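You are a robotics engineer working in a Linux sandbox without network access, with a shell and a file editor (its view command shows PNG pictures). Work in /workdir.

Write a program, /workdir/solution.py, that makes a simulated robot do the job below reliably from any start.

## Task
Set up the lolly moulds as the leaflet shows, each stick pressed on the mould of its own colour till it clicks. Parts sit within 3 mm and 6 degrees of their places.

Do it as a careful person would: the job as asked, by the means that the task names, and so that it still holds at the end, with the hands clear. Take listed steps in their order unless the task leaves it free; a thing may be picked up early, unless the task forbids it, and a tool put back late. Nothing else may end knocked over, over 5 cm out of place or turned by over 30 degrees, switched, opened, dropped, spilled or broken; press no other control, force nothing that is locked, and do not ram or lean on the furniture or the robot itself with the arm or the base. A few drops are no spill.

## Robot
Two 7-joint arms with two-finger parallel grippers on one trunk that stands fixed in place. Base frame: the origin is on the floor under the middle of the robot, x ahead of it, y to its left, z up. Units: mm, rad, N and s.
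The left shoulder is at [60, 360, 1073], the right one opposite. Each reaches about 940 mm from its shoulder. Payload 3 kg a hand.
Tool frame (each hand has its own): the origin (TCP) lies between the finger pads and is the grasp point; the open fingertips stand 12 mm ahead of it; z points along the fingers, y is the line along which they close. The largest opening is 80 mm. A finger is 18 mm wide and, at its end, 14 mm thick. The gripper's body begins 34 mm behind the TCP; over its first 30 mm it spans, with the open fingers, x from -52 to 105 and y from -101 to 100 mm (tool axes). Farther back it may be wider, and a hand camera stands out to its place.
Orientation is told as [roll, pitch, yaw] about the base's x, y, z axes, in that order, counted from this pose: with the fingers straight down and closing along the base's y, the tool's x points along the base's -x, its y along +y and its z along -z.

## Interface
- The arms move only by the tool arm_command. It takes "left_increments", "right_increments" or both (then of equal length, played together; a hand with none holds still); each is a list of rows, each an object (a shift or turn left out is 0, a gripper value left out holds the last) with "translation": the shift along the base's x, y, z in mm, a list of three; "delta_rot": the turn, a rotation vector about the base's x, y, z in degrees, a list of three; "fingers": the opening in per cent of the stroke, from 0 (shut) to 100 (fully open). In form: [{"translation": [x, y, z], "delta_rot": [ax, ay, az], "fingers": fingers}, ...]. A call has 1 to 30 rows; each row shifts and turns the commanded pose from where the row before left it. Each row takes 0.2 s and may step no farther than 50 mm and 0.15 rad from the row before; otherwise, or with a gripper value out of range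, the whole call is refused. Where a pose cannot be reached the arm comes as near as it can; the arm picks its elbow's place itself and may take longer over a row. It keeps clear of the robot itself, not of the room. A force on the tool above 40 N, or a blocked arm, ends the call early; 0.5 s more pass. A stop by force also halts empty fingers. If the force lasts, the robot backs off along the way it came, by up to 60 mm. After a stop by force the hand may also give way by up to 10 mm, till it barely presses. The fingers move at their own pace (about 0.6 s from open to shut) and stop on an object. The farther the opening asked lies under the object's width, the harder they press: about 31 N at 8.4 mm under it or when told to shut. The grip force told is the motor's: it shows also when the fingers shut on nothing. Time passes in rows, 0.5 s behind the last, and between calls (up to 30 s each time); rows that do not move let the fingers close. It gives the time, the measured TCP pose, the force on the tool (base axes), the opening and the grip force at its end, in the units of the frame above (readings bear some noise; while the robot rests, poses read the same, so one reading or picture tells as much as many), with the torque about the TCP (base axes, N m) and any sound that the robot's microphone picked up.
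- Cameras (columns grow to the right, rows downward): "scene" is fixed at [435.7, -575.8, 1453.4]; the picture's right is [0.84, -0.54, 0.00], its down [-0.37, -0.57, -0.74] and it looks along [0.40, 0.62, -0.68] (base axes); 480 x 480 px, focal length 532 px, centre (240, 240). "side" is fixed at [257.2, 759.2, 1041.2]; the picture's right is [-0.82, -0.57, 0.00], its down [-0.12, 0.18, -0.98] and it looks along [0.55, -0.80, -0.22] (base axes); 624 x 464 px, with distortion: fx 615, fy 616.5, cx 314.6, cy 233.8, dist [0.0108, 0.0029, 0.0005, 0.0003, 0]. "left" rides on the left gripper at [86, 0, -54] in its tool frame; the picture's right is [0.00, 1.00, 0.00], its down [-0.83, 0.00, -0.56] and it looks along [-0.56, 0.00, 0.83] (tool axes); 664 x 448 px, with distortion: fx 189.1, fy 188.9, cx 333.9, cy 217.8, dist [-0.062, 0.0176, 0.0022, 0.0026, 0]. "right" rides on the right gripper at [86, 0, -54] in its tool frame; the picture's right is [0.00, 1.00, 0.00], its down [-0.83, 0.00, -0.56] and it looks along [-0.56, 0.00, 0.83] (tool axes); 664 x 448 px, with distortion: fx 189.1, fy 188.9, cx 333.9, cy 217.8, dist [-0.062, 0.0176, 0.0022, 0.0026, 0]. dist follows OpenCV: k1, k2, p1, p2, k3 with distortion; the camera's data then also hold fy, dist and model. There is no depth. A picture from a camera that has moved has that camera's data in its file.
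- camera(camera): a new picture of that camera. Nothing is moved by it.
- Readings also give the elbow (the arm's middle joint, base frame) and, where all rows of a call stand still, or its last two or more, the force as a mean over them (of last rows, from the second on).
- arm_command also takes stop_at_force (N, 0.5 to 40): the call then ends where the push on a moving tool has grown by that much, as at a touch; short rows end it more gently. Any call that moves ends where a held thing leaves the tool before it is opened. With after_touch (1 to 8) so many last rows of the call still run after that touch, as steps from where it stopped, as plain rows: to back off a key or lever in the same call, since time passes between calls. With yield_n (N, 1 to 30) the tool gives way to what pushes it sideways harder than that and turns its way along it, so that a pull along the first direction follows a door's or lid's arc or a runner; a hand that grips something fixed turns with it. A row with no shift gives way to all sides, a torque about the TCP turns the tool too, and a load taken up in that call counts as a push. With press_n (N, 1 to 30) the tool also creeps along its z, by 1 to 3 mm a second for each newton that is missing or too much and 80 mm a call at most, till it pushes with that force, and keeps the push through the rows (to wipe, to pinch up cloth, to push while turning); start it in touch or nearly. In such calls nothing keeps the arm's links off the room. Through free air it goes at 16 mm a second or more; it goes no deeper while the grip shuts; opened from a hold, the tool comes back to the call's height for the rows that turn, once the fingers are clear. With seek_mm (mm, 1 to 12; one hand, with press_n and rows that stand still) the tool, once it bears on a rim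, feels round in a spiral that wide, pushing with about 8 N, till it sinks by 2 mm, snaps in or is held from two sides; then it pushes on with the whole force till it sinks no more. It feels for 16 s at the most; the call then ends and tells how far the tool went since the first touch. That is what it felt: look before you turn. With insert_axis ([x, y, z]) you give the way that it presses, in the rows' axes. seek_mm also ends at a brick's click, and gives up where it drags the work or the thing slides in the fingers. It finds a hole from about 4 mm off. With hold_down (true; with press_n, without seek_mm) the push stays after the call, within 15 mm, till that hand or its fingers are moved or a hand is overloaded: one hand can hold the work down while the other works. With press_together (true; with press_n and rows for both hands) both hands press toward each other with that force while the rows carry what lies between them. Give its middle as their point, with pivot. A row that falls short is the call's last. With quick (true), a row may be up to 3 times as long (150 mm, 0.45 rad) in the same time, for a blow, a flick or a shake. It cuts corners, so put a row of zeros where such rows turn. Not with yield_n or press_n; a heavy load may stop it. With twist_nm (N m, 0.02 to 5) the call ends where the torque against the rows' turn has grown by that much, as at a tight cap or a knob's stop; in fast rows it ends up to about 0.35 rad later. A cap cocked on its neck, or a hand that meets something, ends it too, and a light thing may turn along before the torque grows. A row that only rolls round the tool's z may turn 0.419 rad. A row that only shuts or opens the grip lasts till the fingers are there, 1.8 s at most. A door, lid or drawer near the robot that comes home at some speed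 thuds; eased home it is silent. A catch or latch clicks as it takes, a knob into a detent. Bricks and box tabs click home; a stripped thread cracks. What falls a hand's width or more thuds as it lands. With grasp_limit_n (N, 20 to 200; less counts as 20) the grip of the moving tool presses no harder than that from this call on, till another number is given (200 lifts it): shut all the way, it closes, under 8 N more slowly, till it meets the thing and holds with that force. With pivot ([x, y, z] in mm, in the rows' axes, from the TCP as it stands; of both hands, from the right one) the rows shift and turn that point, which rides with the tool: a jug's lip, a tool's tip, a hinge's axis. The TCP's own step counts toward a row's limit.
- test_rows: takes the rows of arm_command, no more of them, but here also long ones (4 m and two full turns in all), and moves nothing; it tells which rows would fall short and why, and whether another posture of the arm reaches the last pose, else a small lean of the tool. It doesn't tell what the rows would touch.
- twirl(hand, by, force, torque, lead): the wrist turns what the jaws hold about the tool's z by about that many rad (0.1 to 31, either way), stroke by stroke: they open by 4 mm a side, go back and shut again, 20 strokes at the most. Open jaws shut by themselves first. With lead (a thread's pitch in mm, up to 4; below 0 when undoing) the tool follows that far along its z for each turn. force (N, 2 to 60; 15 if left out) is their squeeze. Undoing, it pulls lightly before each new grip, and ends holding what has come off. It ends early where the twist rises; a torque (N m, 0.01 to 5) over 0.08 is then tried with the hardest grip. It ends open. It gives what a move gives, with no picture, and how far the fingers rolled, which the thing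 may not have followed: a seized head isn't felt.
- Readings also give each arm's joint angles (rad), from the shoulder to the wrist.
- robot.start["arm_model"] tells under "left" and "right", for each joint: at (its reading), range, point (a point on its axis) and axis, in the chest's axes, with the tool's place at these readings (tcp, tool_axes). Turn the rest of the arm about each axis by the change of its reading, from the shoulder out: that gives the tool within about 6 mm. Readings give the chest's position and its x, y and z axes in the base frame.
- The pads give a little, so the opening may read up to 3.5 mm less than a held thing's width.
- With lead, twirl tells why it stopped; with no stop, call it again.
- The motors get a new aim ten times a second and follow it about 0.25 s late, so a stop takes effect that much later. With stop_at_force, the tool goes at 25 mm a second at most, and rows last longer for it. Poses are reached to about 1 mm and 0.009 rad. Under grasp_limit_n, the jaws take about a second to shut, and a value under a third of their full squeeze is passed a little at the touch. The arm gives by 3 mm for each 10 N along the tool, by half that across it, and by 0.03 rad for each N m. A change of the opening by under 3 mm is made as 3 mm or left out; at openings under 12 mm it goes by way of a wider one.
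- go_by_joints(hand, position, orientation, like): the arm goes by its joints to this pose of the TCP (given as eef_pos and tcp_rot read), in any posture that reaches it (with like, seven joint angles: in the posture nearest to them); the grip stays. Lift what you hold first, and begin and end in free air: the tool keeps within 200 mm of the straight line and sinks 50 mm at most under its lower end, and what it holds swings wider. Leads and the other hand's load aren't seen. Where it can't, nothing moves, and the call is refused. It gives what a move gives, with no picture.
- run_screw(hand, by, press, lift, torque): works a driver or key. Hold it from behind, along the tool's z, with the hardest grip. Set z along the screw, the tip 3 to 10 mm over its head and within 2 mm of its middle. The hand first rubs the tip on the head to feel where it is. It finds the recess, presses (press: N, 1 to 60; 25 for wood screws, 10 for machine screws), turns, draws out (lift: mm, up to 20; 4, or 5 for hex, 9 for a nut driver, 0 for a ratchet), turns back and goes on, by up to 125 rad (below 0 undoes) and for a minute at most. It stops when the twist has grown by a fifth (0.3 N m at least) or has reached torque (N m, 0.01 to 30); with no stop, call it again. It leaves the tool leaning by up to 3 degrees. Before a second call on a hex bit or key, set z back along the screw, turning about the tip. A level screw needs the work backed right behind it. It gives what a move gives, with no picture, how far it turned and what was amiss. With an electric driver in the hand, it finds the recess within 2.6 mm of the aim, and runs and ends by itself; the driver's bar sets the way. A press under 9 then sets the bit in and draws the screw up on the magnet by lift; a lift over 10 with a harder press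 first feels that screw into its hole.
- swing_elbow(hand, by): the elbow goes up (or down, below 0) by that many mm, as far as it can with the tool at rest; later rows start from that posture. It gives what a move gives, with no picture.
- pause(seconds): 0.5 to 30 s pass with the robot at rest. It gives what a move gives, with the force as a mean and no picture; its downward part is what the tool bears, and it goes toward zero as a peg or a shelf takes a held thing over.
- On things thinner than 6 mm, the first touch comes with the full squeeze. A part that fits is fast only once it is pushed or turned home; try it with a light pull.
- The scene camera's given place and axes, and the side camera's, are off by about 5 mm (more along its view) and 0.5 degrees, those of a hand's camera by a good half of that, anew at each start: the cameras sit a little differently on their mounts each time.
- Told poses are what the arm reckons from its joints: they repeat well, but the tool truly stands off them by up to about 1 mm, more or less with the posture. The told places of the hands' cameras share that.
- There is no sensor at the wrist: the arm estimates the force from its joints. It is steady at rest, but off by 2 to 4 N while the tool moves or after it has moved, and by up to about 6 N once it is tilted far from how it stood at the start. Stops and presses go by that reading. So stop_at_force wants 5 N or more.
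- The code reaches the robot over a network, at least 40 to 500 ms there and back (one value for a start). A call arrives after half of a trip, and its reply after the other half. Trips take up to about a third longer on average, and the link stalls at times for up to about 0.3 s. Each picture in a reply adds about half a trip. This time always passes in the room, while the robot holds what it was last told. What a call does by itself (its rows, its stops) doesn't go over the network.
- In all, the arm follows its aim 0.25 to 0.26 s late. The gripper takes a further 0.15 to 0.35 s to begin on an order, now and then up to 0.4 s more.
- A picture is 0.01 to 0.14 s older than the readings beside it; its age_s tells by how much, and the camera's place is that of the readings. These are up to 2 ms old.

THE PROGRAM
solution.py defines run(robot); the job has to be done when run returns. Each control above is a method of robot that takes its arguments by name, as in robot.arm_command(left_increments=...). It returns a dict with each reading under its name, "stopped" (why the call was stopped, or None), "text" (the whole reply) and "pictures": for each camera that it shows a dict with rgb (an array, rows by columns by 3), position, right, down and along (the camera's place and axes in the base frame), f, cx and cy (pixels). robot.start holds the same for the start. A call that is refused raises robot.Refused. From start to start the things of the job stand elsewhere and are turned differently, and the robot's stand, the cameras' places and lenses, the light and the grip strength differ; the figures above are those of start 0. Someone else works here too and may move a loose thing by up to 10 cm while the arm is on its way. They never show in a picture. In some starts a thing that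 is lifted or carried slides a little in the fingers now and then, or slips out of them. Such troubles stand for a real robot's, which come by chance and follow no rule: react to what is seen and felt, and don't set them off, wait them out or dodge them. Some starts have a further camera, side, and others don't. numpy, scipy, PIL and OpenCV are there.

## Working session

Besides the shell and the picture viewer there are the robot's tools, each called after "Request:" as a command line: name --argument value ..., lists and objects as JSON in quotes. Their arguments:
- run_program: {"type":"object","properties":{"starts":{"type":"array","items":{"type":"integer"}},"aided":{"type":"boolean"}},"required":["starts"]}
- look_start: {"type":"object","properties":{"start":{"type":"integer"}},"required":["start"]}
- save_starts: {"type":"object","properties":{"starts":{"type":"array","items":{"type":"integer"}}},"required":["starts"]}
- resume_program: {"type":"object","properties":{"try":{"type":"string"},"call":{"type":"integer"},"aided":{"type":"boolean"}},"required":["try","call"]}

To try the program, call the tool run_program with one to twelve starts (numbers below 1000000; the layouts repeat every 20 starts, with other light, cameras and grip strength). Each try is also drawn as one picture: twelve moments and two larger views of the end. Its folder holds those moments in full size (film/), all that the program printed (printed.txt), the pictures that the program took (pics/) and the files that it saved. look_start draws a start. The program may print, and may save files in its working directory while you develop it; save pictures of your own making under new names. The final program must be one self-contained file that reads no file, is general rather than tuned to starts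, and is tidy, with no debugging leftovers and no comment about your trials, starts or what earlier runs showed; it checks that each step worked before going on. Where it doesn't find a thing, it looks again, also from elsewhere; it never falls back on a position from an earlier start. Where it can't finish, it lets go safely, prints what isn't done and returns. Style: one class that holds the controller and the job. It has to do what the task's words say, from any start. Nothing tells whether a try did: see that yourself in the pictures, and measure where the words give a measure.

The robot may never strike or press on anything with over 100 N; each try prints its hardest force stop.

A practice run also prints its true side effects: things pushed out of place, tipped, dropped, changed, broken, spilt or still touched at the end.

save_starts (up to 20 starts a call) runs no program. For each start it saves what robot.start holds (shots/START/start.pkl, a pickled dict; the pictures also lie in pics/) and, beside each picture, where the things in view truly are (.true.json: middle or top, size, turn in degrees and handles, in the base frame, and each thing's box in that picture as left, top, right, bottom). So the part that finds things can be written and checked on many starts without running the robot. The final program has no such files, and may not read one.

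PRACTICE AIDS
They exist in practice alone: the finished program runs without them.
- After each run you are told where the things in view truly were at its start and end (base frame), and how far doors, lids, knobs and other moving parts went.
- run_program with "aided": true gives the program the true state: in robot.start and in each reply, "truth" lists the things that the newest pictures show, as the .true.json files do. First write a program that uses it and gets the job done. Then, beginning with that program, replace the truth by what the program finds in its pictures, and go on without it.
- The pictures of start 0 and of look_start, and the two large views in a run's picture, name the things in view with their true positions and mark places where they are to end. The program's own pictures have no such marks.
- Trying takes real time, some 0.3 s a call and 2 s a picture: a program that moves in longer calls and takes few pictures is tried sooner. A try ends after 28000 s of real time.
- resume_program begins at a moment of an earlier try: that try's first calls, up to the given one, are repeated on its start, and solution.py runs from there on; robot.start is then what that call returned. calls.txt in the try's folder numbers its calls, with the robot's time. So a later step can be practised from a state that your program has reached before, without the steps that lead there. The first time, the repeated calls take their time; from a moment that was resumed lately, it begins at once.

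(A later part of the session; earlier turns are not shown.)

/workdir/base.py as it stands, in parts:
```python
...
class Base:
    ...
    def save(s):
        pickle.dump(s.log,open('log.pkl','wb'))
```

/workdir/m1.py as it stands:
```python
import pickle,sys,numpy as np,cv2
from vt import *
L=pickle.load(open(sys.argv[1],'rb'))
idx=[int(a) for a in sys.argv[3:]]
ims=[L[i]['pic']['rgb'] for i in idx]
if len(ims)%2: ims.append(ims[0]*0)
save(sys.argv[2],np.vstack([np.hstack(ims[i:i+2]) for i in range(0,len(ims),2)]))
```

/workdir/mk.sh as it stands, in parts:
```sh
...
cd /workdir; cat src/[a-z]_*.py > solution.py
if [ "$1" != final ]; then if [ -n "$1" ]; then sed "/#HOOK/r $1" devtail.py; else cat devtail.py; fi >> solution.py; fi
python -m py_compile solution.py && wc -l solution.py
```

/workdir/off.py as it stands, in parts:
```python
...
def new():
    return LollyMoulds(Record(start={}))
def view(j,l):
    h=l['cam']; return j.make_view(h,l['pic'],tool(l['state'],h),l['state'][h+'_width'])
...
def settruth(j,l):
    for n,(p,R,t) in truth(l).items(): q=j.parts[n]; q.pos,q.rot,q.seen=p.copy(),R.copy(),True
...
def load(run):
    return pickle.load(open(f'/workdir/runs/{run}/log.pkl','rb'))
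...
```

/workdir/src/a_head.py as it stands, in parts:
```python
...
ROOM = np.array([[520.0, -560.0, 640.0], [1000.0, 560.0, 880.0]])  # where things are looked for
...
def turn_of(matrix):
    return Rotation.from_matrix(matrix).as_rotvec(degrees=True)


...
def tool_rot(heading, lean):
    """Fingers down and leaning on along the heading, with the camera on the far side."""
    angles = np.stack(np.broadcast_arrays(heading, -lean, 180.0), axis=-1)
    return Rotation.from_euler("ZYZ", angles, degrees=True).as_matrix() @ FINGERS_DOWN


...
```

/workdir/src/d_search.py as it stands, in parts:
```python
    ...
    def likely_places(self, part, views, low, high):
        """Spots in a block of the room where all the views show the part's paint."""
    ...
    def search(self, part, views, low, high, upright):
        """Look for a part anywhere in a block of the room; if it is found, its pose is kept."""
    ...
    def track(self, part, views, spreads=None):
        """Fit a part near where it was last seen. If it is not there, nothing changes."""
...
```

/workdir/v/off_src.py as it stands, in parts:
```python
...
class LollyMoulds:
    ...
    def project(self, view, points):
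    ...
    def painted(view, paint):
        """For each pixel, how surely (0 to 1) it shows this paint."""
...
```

```bash
cd /workdir; sed -n 171,215p runs/010_start3/log.txt | cut -c1-170; python m1.py runs/010_start3/log.pkl v/a.png 116 117 118 94; python m1.py runs/010_start2/log.pkl v/b.png 17 18 19 20; python - <<'E'
import pickle
L=pickle.load(open('runs/010_start2/log.pkl','rb'))
for l in L[16:]:
    print(l['state']['clock'],l['state']['left_eef_pos'],l['state']['left_width'],l['state']['left_joint angles'],[ (t['centre'],t['yaw']) for t in l['reply']['truth'] if 'plate' in t['name']])
E
ls runs/010_start2 runs/010_start2/film
```

```text
[458]   insp True purple stick [ 0.1  0.4 -0.1] lean 0.6/0 s0.98/114 [ 0.7  0.3 -0.5]
[458]   insp True orange stick [-0.8  1.  -0.3] lean 1.4/0 s0.97/114 [-0.5  0.1 -0.7]
[458]   insp False blue stick [-0.1  1.1  0.3] lean 0.3/0 s1.00/84 [-2.   2.1 -1.2]
[458]   insp True green stick [-0.3  1.   0.2] lean 0.3/0 s1.00/108 [-0.2  0.1 -1.2]
[458]   insp True yellow stick [ 0.3  0.8 -0.3] lean 0.7/0 s0.99/107 [ 0.3 -0.  -0.7]
[458]   insp True red stick [ 0.2  0.7 -1. ] lean 0.7/0 s0.99/98 [ 0.3  1.  -1.4]
[458] PLAN blue stick [821.  97. 804.] lean 0 goal ['left', 22, 0, 15] open 34 roll -177 tilt 15 1.9s
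[467]   follow 119 True blue stick [ 0.2 -0.   0.3] lean 0.3/0 s1.00/24 moved 1.2
[468]   follow 120 True blue stick [0.2 0.  0.3] lean 0.3/0 s1.00/34 moved 0.1
[470]   follow 121 True blue stick [-0.7  0.   0.3] lean 0.3/0 s0.97/29 moved 0.8
[474]   grip 122 blue stick [-0.3 -0.2  0. ] lean 0.2/1 s0.97/29 False chg 0.3 1.00/25 [-6.7  0.1 21.3] 15.0 w17.2
[483]   press False [ 0.5  0.1 -1. ] [1.0, 2.1, 4.5]
[486]   grip 123 blue stick [ 0.8 -0.7  0.3] lean 0.3/2 s0.97/29 False chg 0.1 1.00/26 [-6.6  0.2 21.2] 15.0 w17.2
[496]   press False [ 0.1 -0.3 -0.8] [4.2, -2.2, 3.1]
[498]   grip 124 blue stick [ 1.  -0.5 -0.5] lean 0.2/3 s0.97/29 False chg 0.2 1.00/26 [-6.6  0.4 21.1] 15.0 w17.2
[508]   press False [ 0.4 -0.9 -0.2] [3.2, 0.7, 1.7]
[508] SAFE RuntimeError: the blue stick does not go into its place
[534]   study 130 True blue stick [ 1.3 -0.3  0.8] lean 0.0/0 s1.00/81 lost: []
[534] PLAN blue stick [821.  96. 806.] lean 0 goal ['left', 22, 0, 15] open 34 roll -176 tilt 15 1.9s
[539]   follow 131 True blue stick [ 1.2 -0.3  0.8] lean 0.0/0 s1.00/24 moved 0.1
[540]   follow 132 True blue stick [ 1.5 -0.7  0.8] lean 0.0/0 s1.00/37 moved 0.5
[542]   follow 133 True blue stick [ 1.5 -0.6  0.8] lean 0.0/0 s1.00/31 moved 0.1
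[546]   grip 134 blue stick [ 1.  -0.9  1. ] lean 0.0/0 s1.00/31 False chg 0.2 1.00/26 [-5.6  0.  21.6] 15.2 w17.2
[556]   press False [0.4 0.1 0.5] [4.6, 0.4, -0.4]
[558]   grip 135 blue stick [ 1.  -0.3  0.7] lean 0.5/2 s1.00/31 True chg 1.9 0.92/25 [-7.4  0.4 21.9] 15.2 w17.2
[561]   grip 136 blue stick [-0.3 -1.4 -0.4] lean 0.4/2 s1.00/31 False chg 0.2 0.92/25 [-7.4  0.2 21.9] 15.2 w17.2
[571]   press False [ 0.2  0.2 -0.5] [4.8, -0.1, 3.5]
[573]   grip 137 blue stick [ 0.5 -0.3  0.6] lean 0.3/3 s1.00/31 False chg 0.3 0.92/25 [-7.6  0.3 22.1] 15.2 w17.2
[583]   press False [-0.3  0.  -0.7] [2.9, 0.3, 1.7]
[583] SAFE RuntimeError: the blue stick does not go into its place
[609]   study 143 True blue stick [ 0.7 -0.3  0.7] lean 0.0/0 s1.00/70 lost: []
[609] PLAN blue stick [821.  96. 806.] lean 0 goal ['left', 22, 0, 15] open 34 roll -180 tilt 15 1.8s
[613]   follow 144 True blue stick [ 0.6 -0.1  0.7] lean 0.0/0 s1.00/25 moved 0.2
[615]   follow 145 True blue stick [ 0.7 -0.5  0.7] lean 0.0/0 s1.00/34 moved 0.4
[617]   follow 146 True blue stick [ 0.8 -0.7  0.7] lean 0.0/0 s1.00/29 moved 0.2
[621]   grip 147 blue stick [1.6 0.1 1. ] lean 0.1/0 s1.00/29 False chg 0.3 1.00/25 [-6.2  0.2 21.4] 15.1 w17.2
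[630]   press False [-0.4 -0.4 -0.1] [4.1, -0.2, 3.9]
[632]   grip 148 blue stick [ 0.4 -1.   0.4] lean 0.1/2 s1.00/29 True chg 1.4 1.00/24 [-7.5  0.5 21.5] 15.1 w17.2
[635]   grip 149 blue stick [ 1.  -1.1  0.5] lean 0.1/2 s1.00/29 False chg 0.1 1.00/24 [-7.5  0.6 21.6] 15.1 w17.2
[644]   press False [ 0.7 -0.1 -0.2] [2.6, 1.7, 4.8]
[646]   grip 150 blue stick [ 0.7 -1.4  0.3] lean 0.3/3 s1.00/29 False chg 0.2 0.96/24 [-7.7  0.5 21.6] 15.1 w17.2
[655]   press False [ 0.6 -0.3 -0.6] [2.7, 0.1, 2.6]
[655] SAFE RuntimeError: the blue stick does not go into its place
[681]   study 156 True blue stick [ 1.4 -0.1  0.5] lean 0.0/0 s1.00/59 lost: []
[681] PLAN blue stick [818.  97. 805.] lean 0 goal ['left', 22, 0, 15] open 34 roll -170 tilt 15 1.8s
87.7 [668.8, 313.1, 826.7] 66.1 [-2.642, -0.56, 2.822, 2.166, 0.799, 0.094, -3.662] [([685.0, 313.0, 744.0], -90.0)]
88.8 [678.2, 311.8, 807.3] 66.1 [-2.684, -0.621, 2.862, 2.115, 0.792, 0.086, -3.656] [([685.0, 313.0, 744.0], -90.0)]
90.4 [681.3, 310.9, 790.3] 66.1 [-2.693, -0.67, 2.876, 2.084, 0.794, 0.073, -3.655] [([685.0, 313.0, 744.0], -90.0)]
97.4 [693.6, 311.9, 953.5] 79.9 [-2.4, -0.426, 2.436, 1.972, 0.405, 0.728, -3.41] [([685.0, 313.0, 744.0], -90.0)]
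100.6 [595.3, 235.5, 919.3] 79.9 [-1.435, -0.826, 1.859, 2.442, 0.342, 0.206, -2.126] [([685.0, 313.0, 744.0], -90.0)]
runs/010_start2:
calls.txt
film
film.png
log.pkl
log.txt
pics
printed.txt
solution.py

runs/010_start2/film:
00_0s.png
01_8s.png
02_20s.png
03_26s.png
04_51s.png
05_60s.png
06_72s.png
07_80s.png
08_93s.png
09_101s.png
10_114s.png
11_118s.png
```

View /workdir/v/a.png

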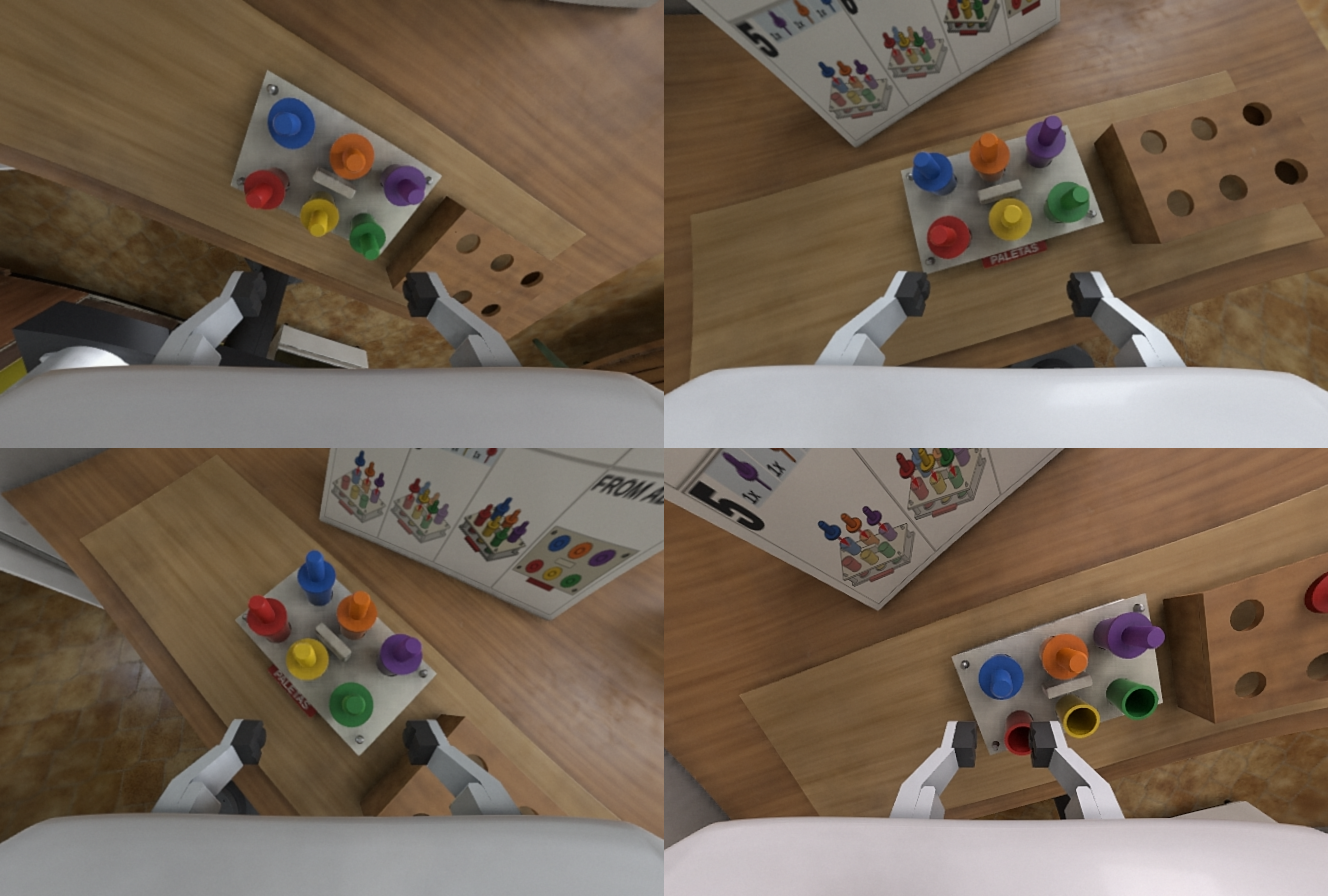

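View /workdir/runs/010_start2/film.png

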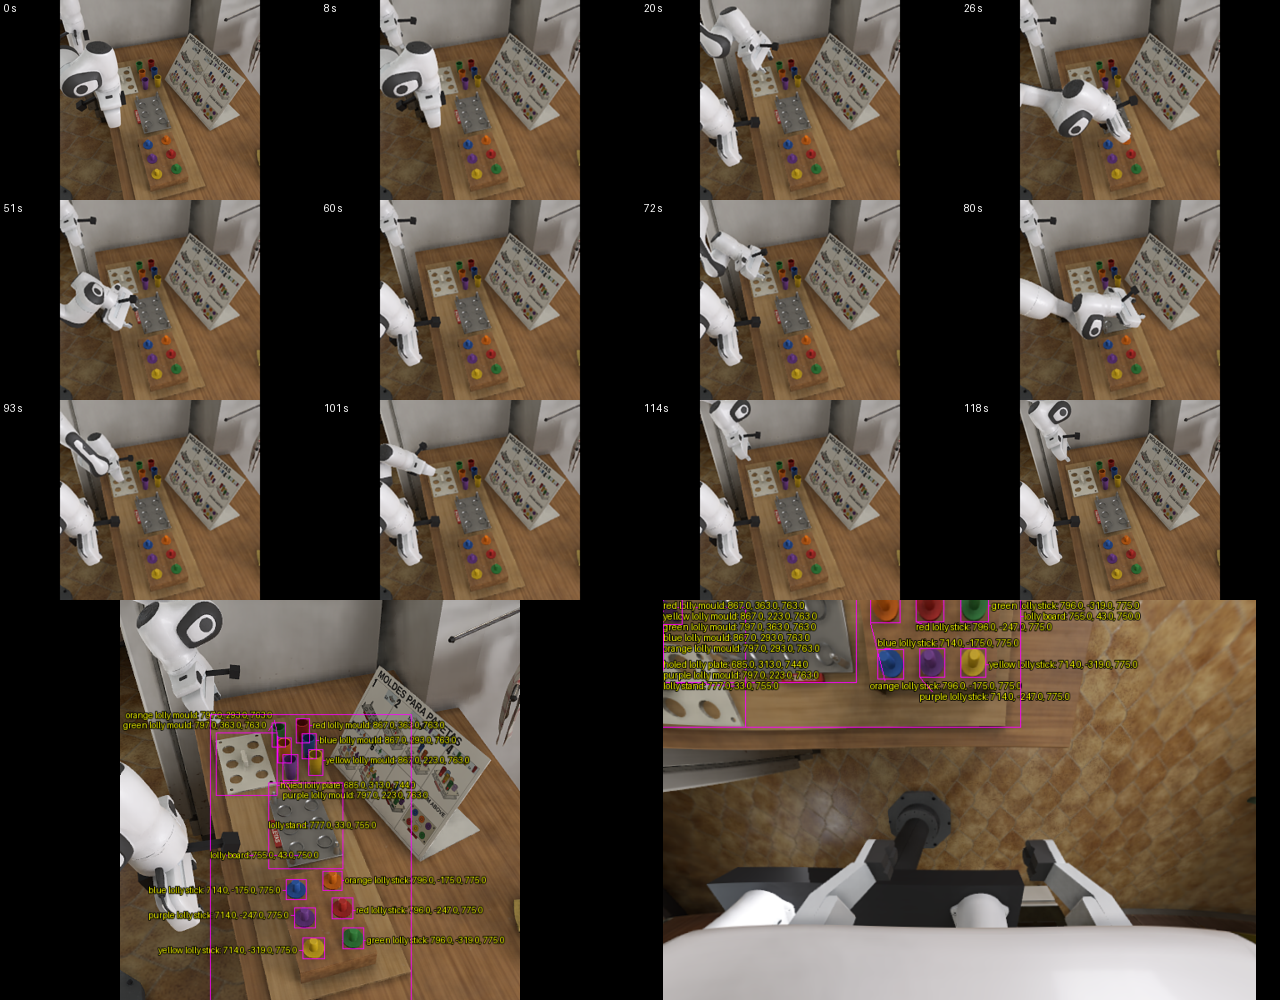

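```bash
cd /workdir; python - <<'E'
import pickle,numpy as np
np.set_printoptions(precision=2,suppress=True,linewidth=170)
for r,n in (('010_start2',21),('010_start3',120)):
    L=pickle.load(open(f'runs/{r}/log.pkl','rb')); print(r)
    for i,l in enumerate(L[:n]):
        if i>22 and i%5: continue
        h=l['cam']; s=l['state']
        print(i,h[0],np.array(s[h+'_eef_pos']).round(),np.array(s[h+'_joint angles']),np.array(s[h+'_elbow']).round())
S=pickle.load(open('shots/0/start.pkl','rb'))
for h in ('left','right'):
    print(h)
    m=S['arm_model'][h]
    print(m if not isinstance(m,dict) else '\n'.join(f'{k}: {v}' for k,v in m.items()))
E
```

```text
010_start2
0 l [ 680.  330. 1000.] [ 0.38  0.16 -0.34  2.27 -0.28  0.22 -2.66] [ 188.  339. 1373.]
1 l [ 760.  239. 1001.] [ 0.25  0.38 -0.09  1.98 -0.1   0.2  -2.96] [ 248.  319. 1337.]
2 l [ 700.  131. 1000.] [ 0.11  0.31  0.24  2.06  0.09  0.27 -3.42] [ 229.  322. 1350.]
3 r [ 680. -330. 1000.] [ 0.3   0.15 -0.27  2.27 -0.29  0.22 -2.65] [ 188. -343. 1373.]
4 r [ 759. -240. 1000.] [ 0.21  0.37 -0.05  1.98 -0.15  0.2  -2.92] [ 249. -324. 1337.]
5 r [ 700. -130. 1001.] [ 0.05  0.31  0.3   2.06  0.05  0.26 -3.4 ] [ 231. -327. 1350.]
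6 r [ 762. -132.  915.] [ 0.15  0.71  0.2   1.46 -0.13  0.89 -3.34] [ 322. -303. 1259.]
7 r [ 759. -122.  917.] [ 0.43  0.71 -0.1   1.45 -0.07  0.91 -2.1 ] [ 308. -256. 1258.]
8 r [670. -79. 880.] [ 1.2   0.7  -0.77  1.97 -0.9   0.34 -1.2 ] [ 204. -149. 1276.]
9 r [ 669. -182.  880.] [-0.09  0.6   0.31  2.3  -0.24 -0.58 -3.28] [ 305. -358. 1289.]
10 l [794. 189. 905.] [ 0.07  0.78  0.21  1.38 -0.16  0.9  -3.33] [ 338.  324. 1241.]
11 l [791. 179. 906.] [ 0.33  0.78 -0.09  1.36 -0.07  0.93 -2.1 ] [ 328.  276. 1241.]
12 l [706. 129. 879.] [ 1.07  0.73 -0.74  1.91 -0.88  0.36 -1.23] [ 231.  162. 1268.]
13 l [696. 232. 879.] [ 0.02  0.61  0.05  2.22 -0.44 -0.58 -3.01] [ 308.  350. 1285.]
14 r [ 860. -120.  920.] [-2.45 -1.04  2.62  1.51  0.14 -0.34 -2.74] [ 324. -195. 1172.]
15 r [870. -81. 900.] [-2.43 -1.19  2.54  1.34  0.   -0.38 -2.52] [ 332. -188. 1128.]
16 l [669. 313. 827.] [-2.64 -0.56  2.82  2.17  0.8   0.09 -3.66] [ 278.  270. 1299.]
17 l [678. 312. 807.] [-2.68 -0.62  2.86  2.12  0.79  0.09 -3.66] [ 293.  270. 1284.]
18 l [681. 311. 790.] [-2.69 -0.67  2.88  2.08  0.79  0.07 -3.65] [ 302.  267. 1271.]
19 l [694. 312. 954.] [-2.4  -0.43  2.44  1.97  0.41  0.73 -3.41] [ 235.  273. 1335.]
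20 l [595. 236. 919.] [-1.44 -0.83  1.86  2.44  0.34  0.21 -2.13] [ 105.  104. 1270.]
010_start3
0 l [ 680.  330. 1000.] [ 0.4   0.16 -0.36  2.27 -0.27  0.22 -2.66] [ 188.  338. 1373.]
1 l [ 760.  240. 1000.] [ 0.26  0.38 -0.1   1.98 -0.09  0.2  -2.97] [ 248.  318. 1337.]
2 l [ 699.  131. 1000.] [ 0.12  0.3   0.24  2.06  0.12  0.27 -3.44] [ 228.  321. 1350.]
3 r [ 680. -331. 1000.] [ 0.12  0.15 -0.1   2.26 -0.38  0.24 -2.59] [ 189. -352. 1373.]
4 r [ 760. -240. 1000.] [ 0.07  0.38  0.08  1.97 -0.29  0.2  -2.82] [ 252. -339. 1336.]
5 r [ 700. -130. 1000.] [-0.12  0.34  0.47  2.06 -0.12  0.27 -3.28] [ 237. -344. 1347.]
6 r [ 762. -131.  918.] [ 0.04  0.73  0.35  1.47 -0.26  0.89 -3.27] [ 327. -322. 1257.]
7 r [ 759. -122.  919.] [ 0.31  0.71  0.05  1.44 -0.18  0.92 -2.05] [ 315. -274. 1259.]
8 r [671. -79. 879.] [ 0.98  0.61 -0.53  1.93 -1.13  0.47 -1.07] [ 228. -183. 1290.]
9 r [ 668. -182.  879.] [-0.56  0.7   0.79  1.94 -2.86  0.13 -0.88] [ 301. -442. 1278.]
10 l [795. 187. 905.] [ 0.08  0.78  0.19  1.38 -0.14  0.89 -3.33] [ 338.  321. 1240.]
11 l [791. 178. 905.] [ 0.34  0.78 -0.11  1.35 -0.05  0.93 -2.11] [ 327.  273. 1239.]
12 l [708. 129. 879.] [ 1.08  0.73 -0.75  1.91 -0.85  0.35 -1.25] [ 231.  160. 1267.]
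13 l [697. 230. 880.] [ 0.02  0.61  0.06  2.22 -0.45 -0.57 -3.01] [ 309.  350. 1285.]
14 r [ 860. -120.  921.] [-0.26  1.04  0.75  1.35 -2.28  0.46 -1.34] [ 368. -384. 1180.]
15 r [871. -80. 902.] [-0.19  1.18  0.78  1.2  -2.47  0.43 -1.29] [ 380. -364. 1140.]
16 l [670. 312. 828.] [-0.64  0.66  0.63  2.09 -1.28  0.31 -2.11] [ 287.  467. 1283.]
17 l [687. 313. 784.] [-0.55  0.78  0.55  1.98 -1.37  0.3  -2.06] [ 314.  467. 1248.]
18 l [686. 313. 755.] [-0.53  0.85  0.51  1.93 -1.47  0.28 -1.98] [ 327.  469. 1227.]
19 l [686. 314. 814.] [-0.61  0.72  0.61  2.03 -1.29  0.33 -2.12] [ 299.  469. 1266.]
20 l [682.  31. 832.] [-0.12  0.86  0.69  1.74 -1.26  0.64 -1.82] [ 345.  341. 1232.]
21 l [786.  32. 812.] [-0.02  1.13  0.67  1.27 -1.14  0.74 -2.1 ] [ 374.  315. 1149.]
22 l [774.  33. 860.] [-0.06  1.01  0.69  1.38 -1.09  0.76 -2.1 ] [ 363.  324. 1188.]
25 l [798. 222. 788.] [-0.08  0.97  0.4   1.48 -1.34  0.73 -1.33] [ 365.  352. 1190.]
30 l [786. 284. 863.] [-0.29  0.8   0.52  1.6  -1.    0.76 -1.68] [ 336.  400. 1242.]
35 l [822.  32. 838.] [-0.08  1.24  0.8   1.11 -0.96  0.73 -2.9 ] [ 381.  326. 1121.]
40 l [867. 294. 850.] [-0.17  1.09  0.5   1.09 -0.94  0.95 -1.77] [ 376.  373. 1155.]
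45 l [798. 363. 818.] [-0.57  0.95  0.63  1.62 -1.02  0.48 -2.52] [ 335.  479. 1203.]
50 l [833. 442. 849.] [-0.61  0.98  0.63  1.46 -0.92  0.58 -2.54] [ 334.  491. 1194.]
55 l [869. 222. 819.] [-0.26  1.18  0.65  1.17 -0.95  0.67 -2.6 ] [ 380.  392. 1132.]
60 l [739.  39. 866.] [-0.22  0.95  0.79  1.6  -1.04  0.59 -2.64] [ 357.  368. 1208.]
65 l [742. 101. 849.] [-0.4   0.99  0.85  1.67 -1.02  0.54 -2.9 ] [ 355.  416. 1201.]
70 r [ 714. -246.  802.] [-0.46  0.82  0.64  1.87 -1.34  0.5  -1.84] [ 330. -438. 1240.]
75 r [ 781. -175.  878.] [-0.38  0.87  0.73  1.66 -1.24  0.55 -2.13] [ 341. -413. 1230.]
80 r [823.  34. 848.] [ 0.02  1.33  0.86  0.98 -1.11  0.7  -2.78] [ 378. -291. 1097.]
85 r [ 714. -174.  861.] [-0.32  0.69  0.58  1.9  -1.93  0.38 -1.34] [ 316. -396. 1273.]
90 l [808.  99. 921.] [-0.26  0.97  0.82  1.4  -0.94  0.75 -2.65] [ 358.  376. 1206.]
95 r [ 782. -320.  878.] [-0.64  0.96  0.91  1.54 -0.92  0.94 -2.58] [ 330. -480. 1212.]
100 r [749. -30. 849.] [-0.16  1.14  0.92  1.31 -0.99  1.01 -2.67] [ 375. -344. 1160.]
105 r [ 714. -318.  863.] [-0.79  0.8   0.91  1.93 -1.07  0.65 -2.41] [ 290. -501. 1257.]
110 r [ 796. -245.  832.] [-0.54  1.03  0.81  1.59 -1.17  0.59 -2.52] [ 349. -462. 1186.]
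115 r [740.  90. 896.] [ 0.    1.14  0.93  1.24 -1.11  0.84 -2.63] [ 368. -294. 1159.]
left
at: [0.09529, -0.4475, 0.11537, 2.59286, 0.05882, 0.99431, 0.16633]
range: [[-2.86234, 2.86234], [-1.72788, 1.72788], [-2.86234, 2.86234], [0.10472, 3.03687], [-2.86234, 2.86234], [-0.57596, 3.12414], [-3.64774, 2.07694]]
point: [[60.0, 360.0, 0.0], [60.0, 360.0, 0.0], [-76.1, 373.0, 284.9], [-3.5, 356.5, 320.3], [357.4, 290.8, 180.1], [357.4, 290.8, 180.1], [444.2, 276.2, 73.1]]
axis: [[0.0, 0.0, -1.0], [0.0951, 0.9955, 0.0], [0.4308, -0.0412, -0.9015], [0.1977, 0.979, 0.0498], [-0.8268, 0.1393, 0.545], [0.1664, 0.9861, 0.0005], [-0.0002, -0.0004, 1.0]]
slides: [False, False, False, False, False, False, False]
tcp: [444.3, 276.2, -26.9]
tool_axes: [[-1.0, 0.0008, -0.0002], [0.0008, 1.0, 0.0004], [0.0002, 0.0004, -1.0]]
right
at: [0.19809, -0.2426, 0.14451, 2.45568, 0.04311, 0.92729, 0.31294]
range: [[-2.86234, 2.86234], [-1.72788, 1.72788], [-2.86234, 2.86234], [0.10472, 3.03687], [-2.86234, 2.86234], [-0.57596, 3.12414], [-3.64774, 2.07694]]
point: [[60.0, -360.0, 0.0], [60.0, -360.0, 0.0], [-14.4, -374.9, 306.7], [61.0, -347.7, 326.4], [399.1, -234.7, 161.6], [399.1, -234.7, 161.6], [482.8, -207.7, 54.6]]
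axis: [[0.0, 0.0, 1.0], [-0.1968, 0.9805, 0.0], [-0.2355, -0.0473, 0.9707], [-0.3317, 0.9427, -0.0346], [0.7609, 0.2457, -0.6006], [-0.3074, 0.9516, -0.0001], [-0.0007, -0.0004, -1.0]]
slides: [False, False, False, False, False, False, False]
tcp: [482.7, -207.8, -45.4]
tool_axes: [[-1.0, 0.0004, 0.0007], [0.0004, 1.0, -0.0004], [-0.0007, -0.0004, -1.0]]
```

```bash
cd /workdir; cat > t9.py <<'E'
from off import *
import sys
L=load(sys.argv[1]); j=new(); V=[view(j,L[i]) for i in (3,4,5)]
for i in range(6): settruth(j,L[i])
T={n:q.pos.copy() for n,q in j.parts.items()}
for q in j.parts.values(): q.seen=False
q=j.parts['yellow stick']
print(j.likely_places(q,V,*ROOM))
ims=[]
for v in V:
    u=j.project(v,T['yellow stick']); im=v.picture['rgb']; m=np.dstack([np.uint8(j.painted(v,'yellow')*255)]*3)
    ims.append(np.vstack([cv2.resize(np.pad(x,((60,60),(60,60),(0,0)))[int(u[1]):int(u[1])+120,int(u[0]):int(u[0])+120],None,fx=3,fy=3,interpolation=cv2.INTER_NEAREST) for x in (im,m)]))
save('v/a.png',np.hstack(ims))
for k in range(4):
    t=Record(**vars(q)); print(j.search(t,V,*ROOM,True),t.pos.round(1),t.support,t.due)
t=Record(**vars(q)); t.pos=T['yellow stick']; print(j.track(t,V,(9,9,9,.02,.02,3)),t.pos,t.support,t.due)
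print(L[6]['parts']['yellow stick'])
E
python t9.py 010_start2
```

```text
[(array([876., 248., 760.]), np.float64(0.0)), (array([884., 284., 720.]), np.float64(0.0)), (array([ 712., -320.,  770.]), np.float64(0.0)), (array([864., 212., 790.]), np.float64(0.0)), (array([896., 324., 700.]), np.float64(0.0))]
True [ 716.6 -317.6  779.2] 0.7068965517241379 116
True [ 716.6 -317.6  779.2] 0.7068965517241379 116
True [ 716.6 -317.7  779.2] 0.7068965517241379 116
True [ 716.6 -317.7  779.2] 0.7068965517241379 116
True [ 716.60027171 -317.62394728  779.22983712] 0.7068965517241379 116
{'name': 'yellow stick', 'kind': 'stick', 'paint': 'yellow', 'pos': array([ 709.59506477, -354.37223668,  755.39739109]), 'rot': array([[ 9.99998993e-01, -1.41937720e-03,  2.58300908e-06],
       [ 1.41937722e-03,  9.99998993e-01, -4.33517510e-06],
       [-2.57685323e-06,  4.33883700e-06,  1.00000000e+00]]), 'seen': True, 'clicked': False, 'support': np.float64(0.8524590163934426), 'due': np.int64(61), 'home': None}
```

View /workdir/v/a.png

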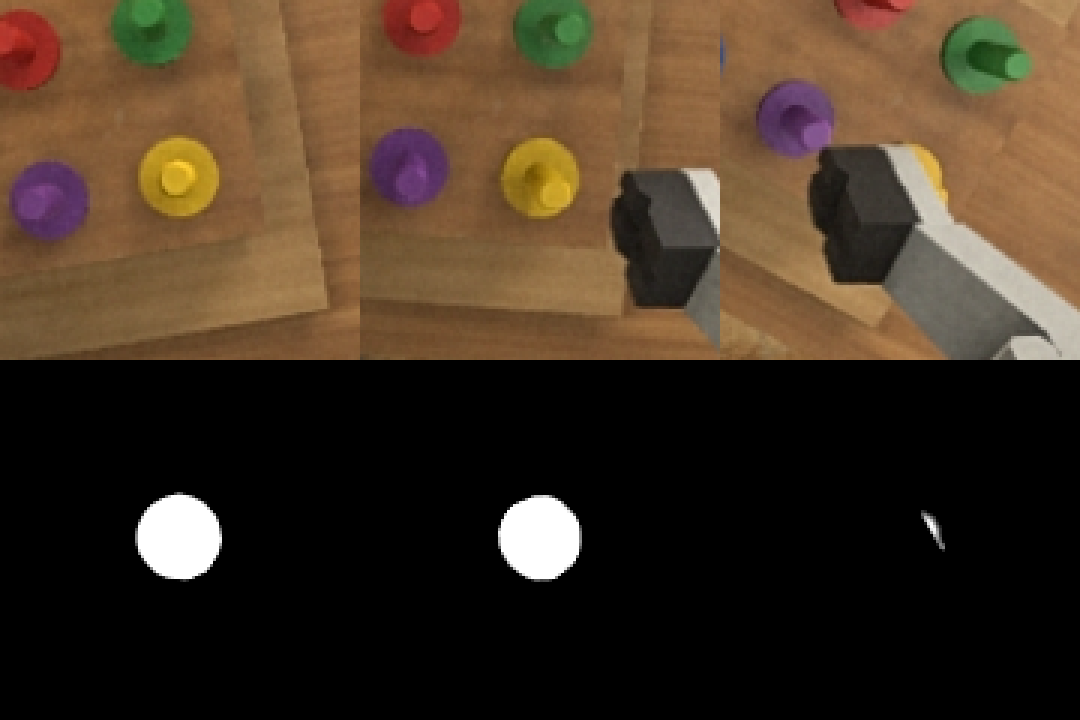

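```bash
cd /workdir; cat > ed.py <<'E'
def sub(f,a,b):
    f={'A':'src/a_head.py','B':'src/b_arm.py','C':'src/c_vision.py','S':'src/d_search.py','J':'src/e_job.py','D':'devtail.py'}[f]
    s=open(f).read(); assert s.count(a)==1,(f,a,s.count(a)); open(f,'w').write(s.replace(a,b))
def between(f,a,z,b):
    """replace from the start of a up to (not including) z"""
    f={'A':'src/a_head.py','B':'src/b_arm.py','C':'src/c_vision.py','S':'src/d_search.py','J':'src/e_job.py','D':'devtail.py'}[f]
    s=open(f).read(); assert s.count(a)==1,(f,a,s.count(a)); i=s.index(a); k=s.index(z,i+len(a)); open(f,'w').write(s[:i]+b+s[k:])
E
cat > ik.py <<'E'
import pickle,numpy as np
from off import *
from scipy.optimize import least_squares
S=pickle.load(open('shots/0/start.pkl','rb'))
def fk(h,q):
    m=S['arm_model'][h]; R=np.eye(3); t=np.zeros(3); el=None
    for k in range(7):
        a=R@np.array(m['axis'][k]); p=R@np.array(m['point'][k])+t
        if k==3: el=p+[0,0,1073]
        Q=Rotation.from_rotvec(a*(q[k]-m['at'][k])).as_matrix(); R=Q@R; t=Q@(t-p)+p
    return R@m['tcp']+t+[0,0,1073], R@np.array(m['tool_axes']).T, el
def ik(h,pos,rot,like):
    f=lambda q:np.r_[fk(h,q)[0]-pos,5*turn_of(fk(h,q)[1]@rot.T),0.3*(q-like)]
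    q=least_squares(f,like).x; return q,fk(h,q)[2],np.abs(f(q)[:6]).max()
if __name__=='__main__':
    np.set_printoptions(precision=2,suppress=True,linewidth=150)
    for p,l in (((660,340,1000),15),((690,350,990),15),((700,360,1000),12)):
        for like in ([-.35,.35,.35,2.2,-.7,.5,-2.4],[-.5,.4,.5,2.1,-.5,.6,-2.6]):
            print(p,l,*ik('left',np.array(p,float),tool_rot(0,l),np.array(like)))
E
python ik.py
```

```text
(660, 340, 1000) 15 [-0.49  0.15  0.53  2.18 -0.15  0.57 -3.  ] [ 183.75  378.68 1374.62] 0.000579404651269819
(660, 340, 1000) 15 [-0.6   0.16  0.64  2.18 -0.19  0.58 -2.98] [ 184.03  384.93 1374.05] 0.00035103041880427176
(690, 350, 990) 15 [-0.55  0.27  0.59  2.07 -0.26  0.59 -2.95] [ 211.93  400.43 1359.22] 0.00046157896997065277
(690, 350, 990) 15 [-0.62  0.28  0.65  2.07 -0.3   0.6  -2.92] [ 212.13  406.63 1358.17] 0.00024401862910586328
(700, 360, 1000) 12 [-0.55  0.3   0.58  1.98 -0.25  0.71 -2.98] [ 219.42  405.01 1354.42] 0.0004128162263832549
(700, 360, 1000) 12 [-0.61  0.31  0.65  1.98 -0.29  0.71 -2.95] [ 219.58  411.67 1353.18] 0.0002200339423184877
```

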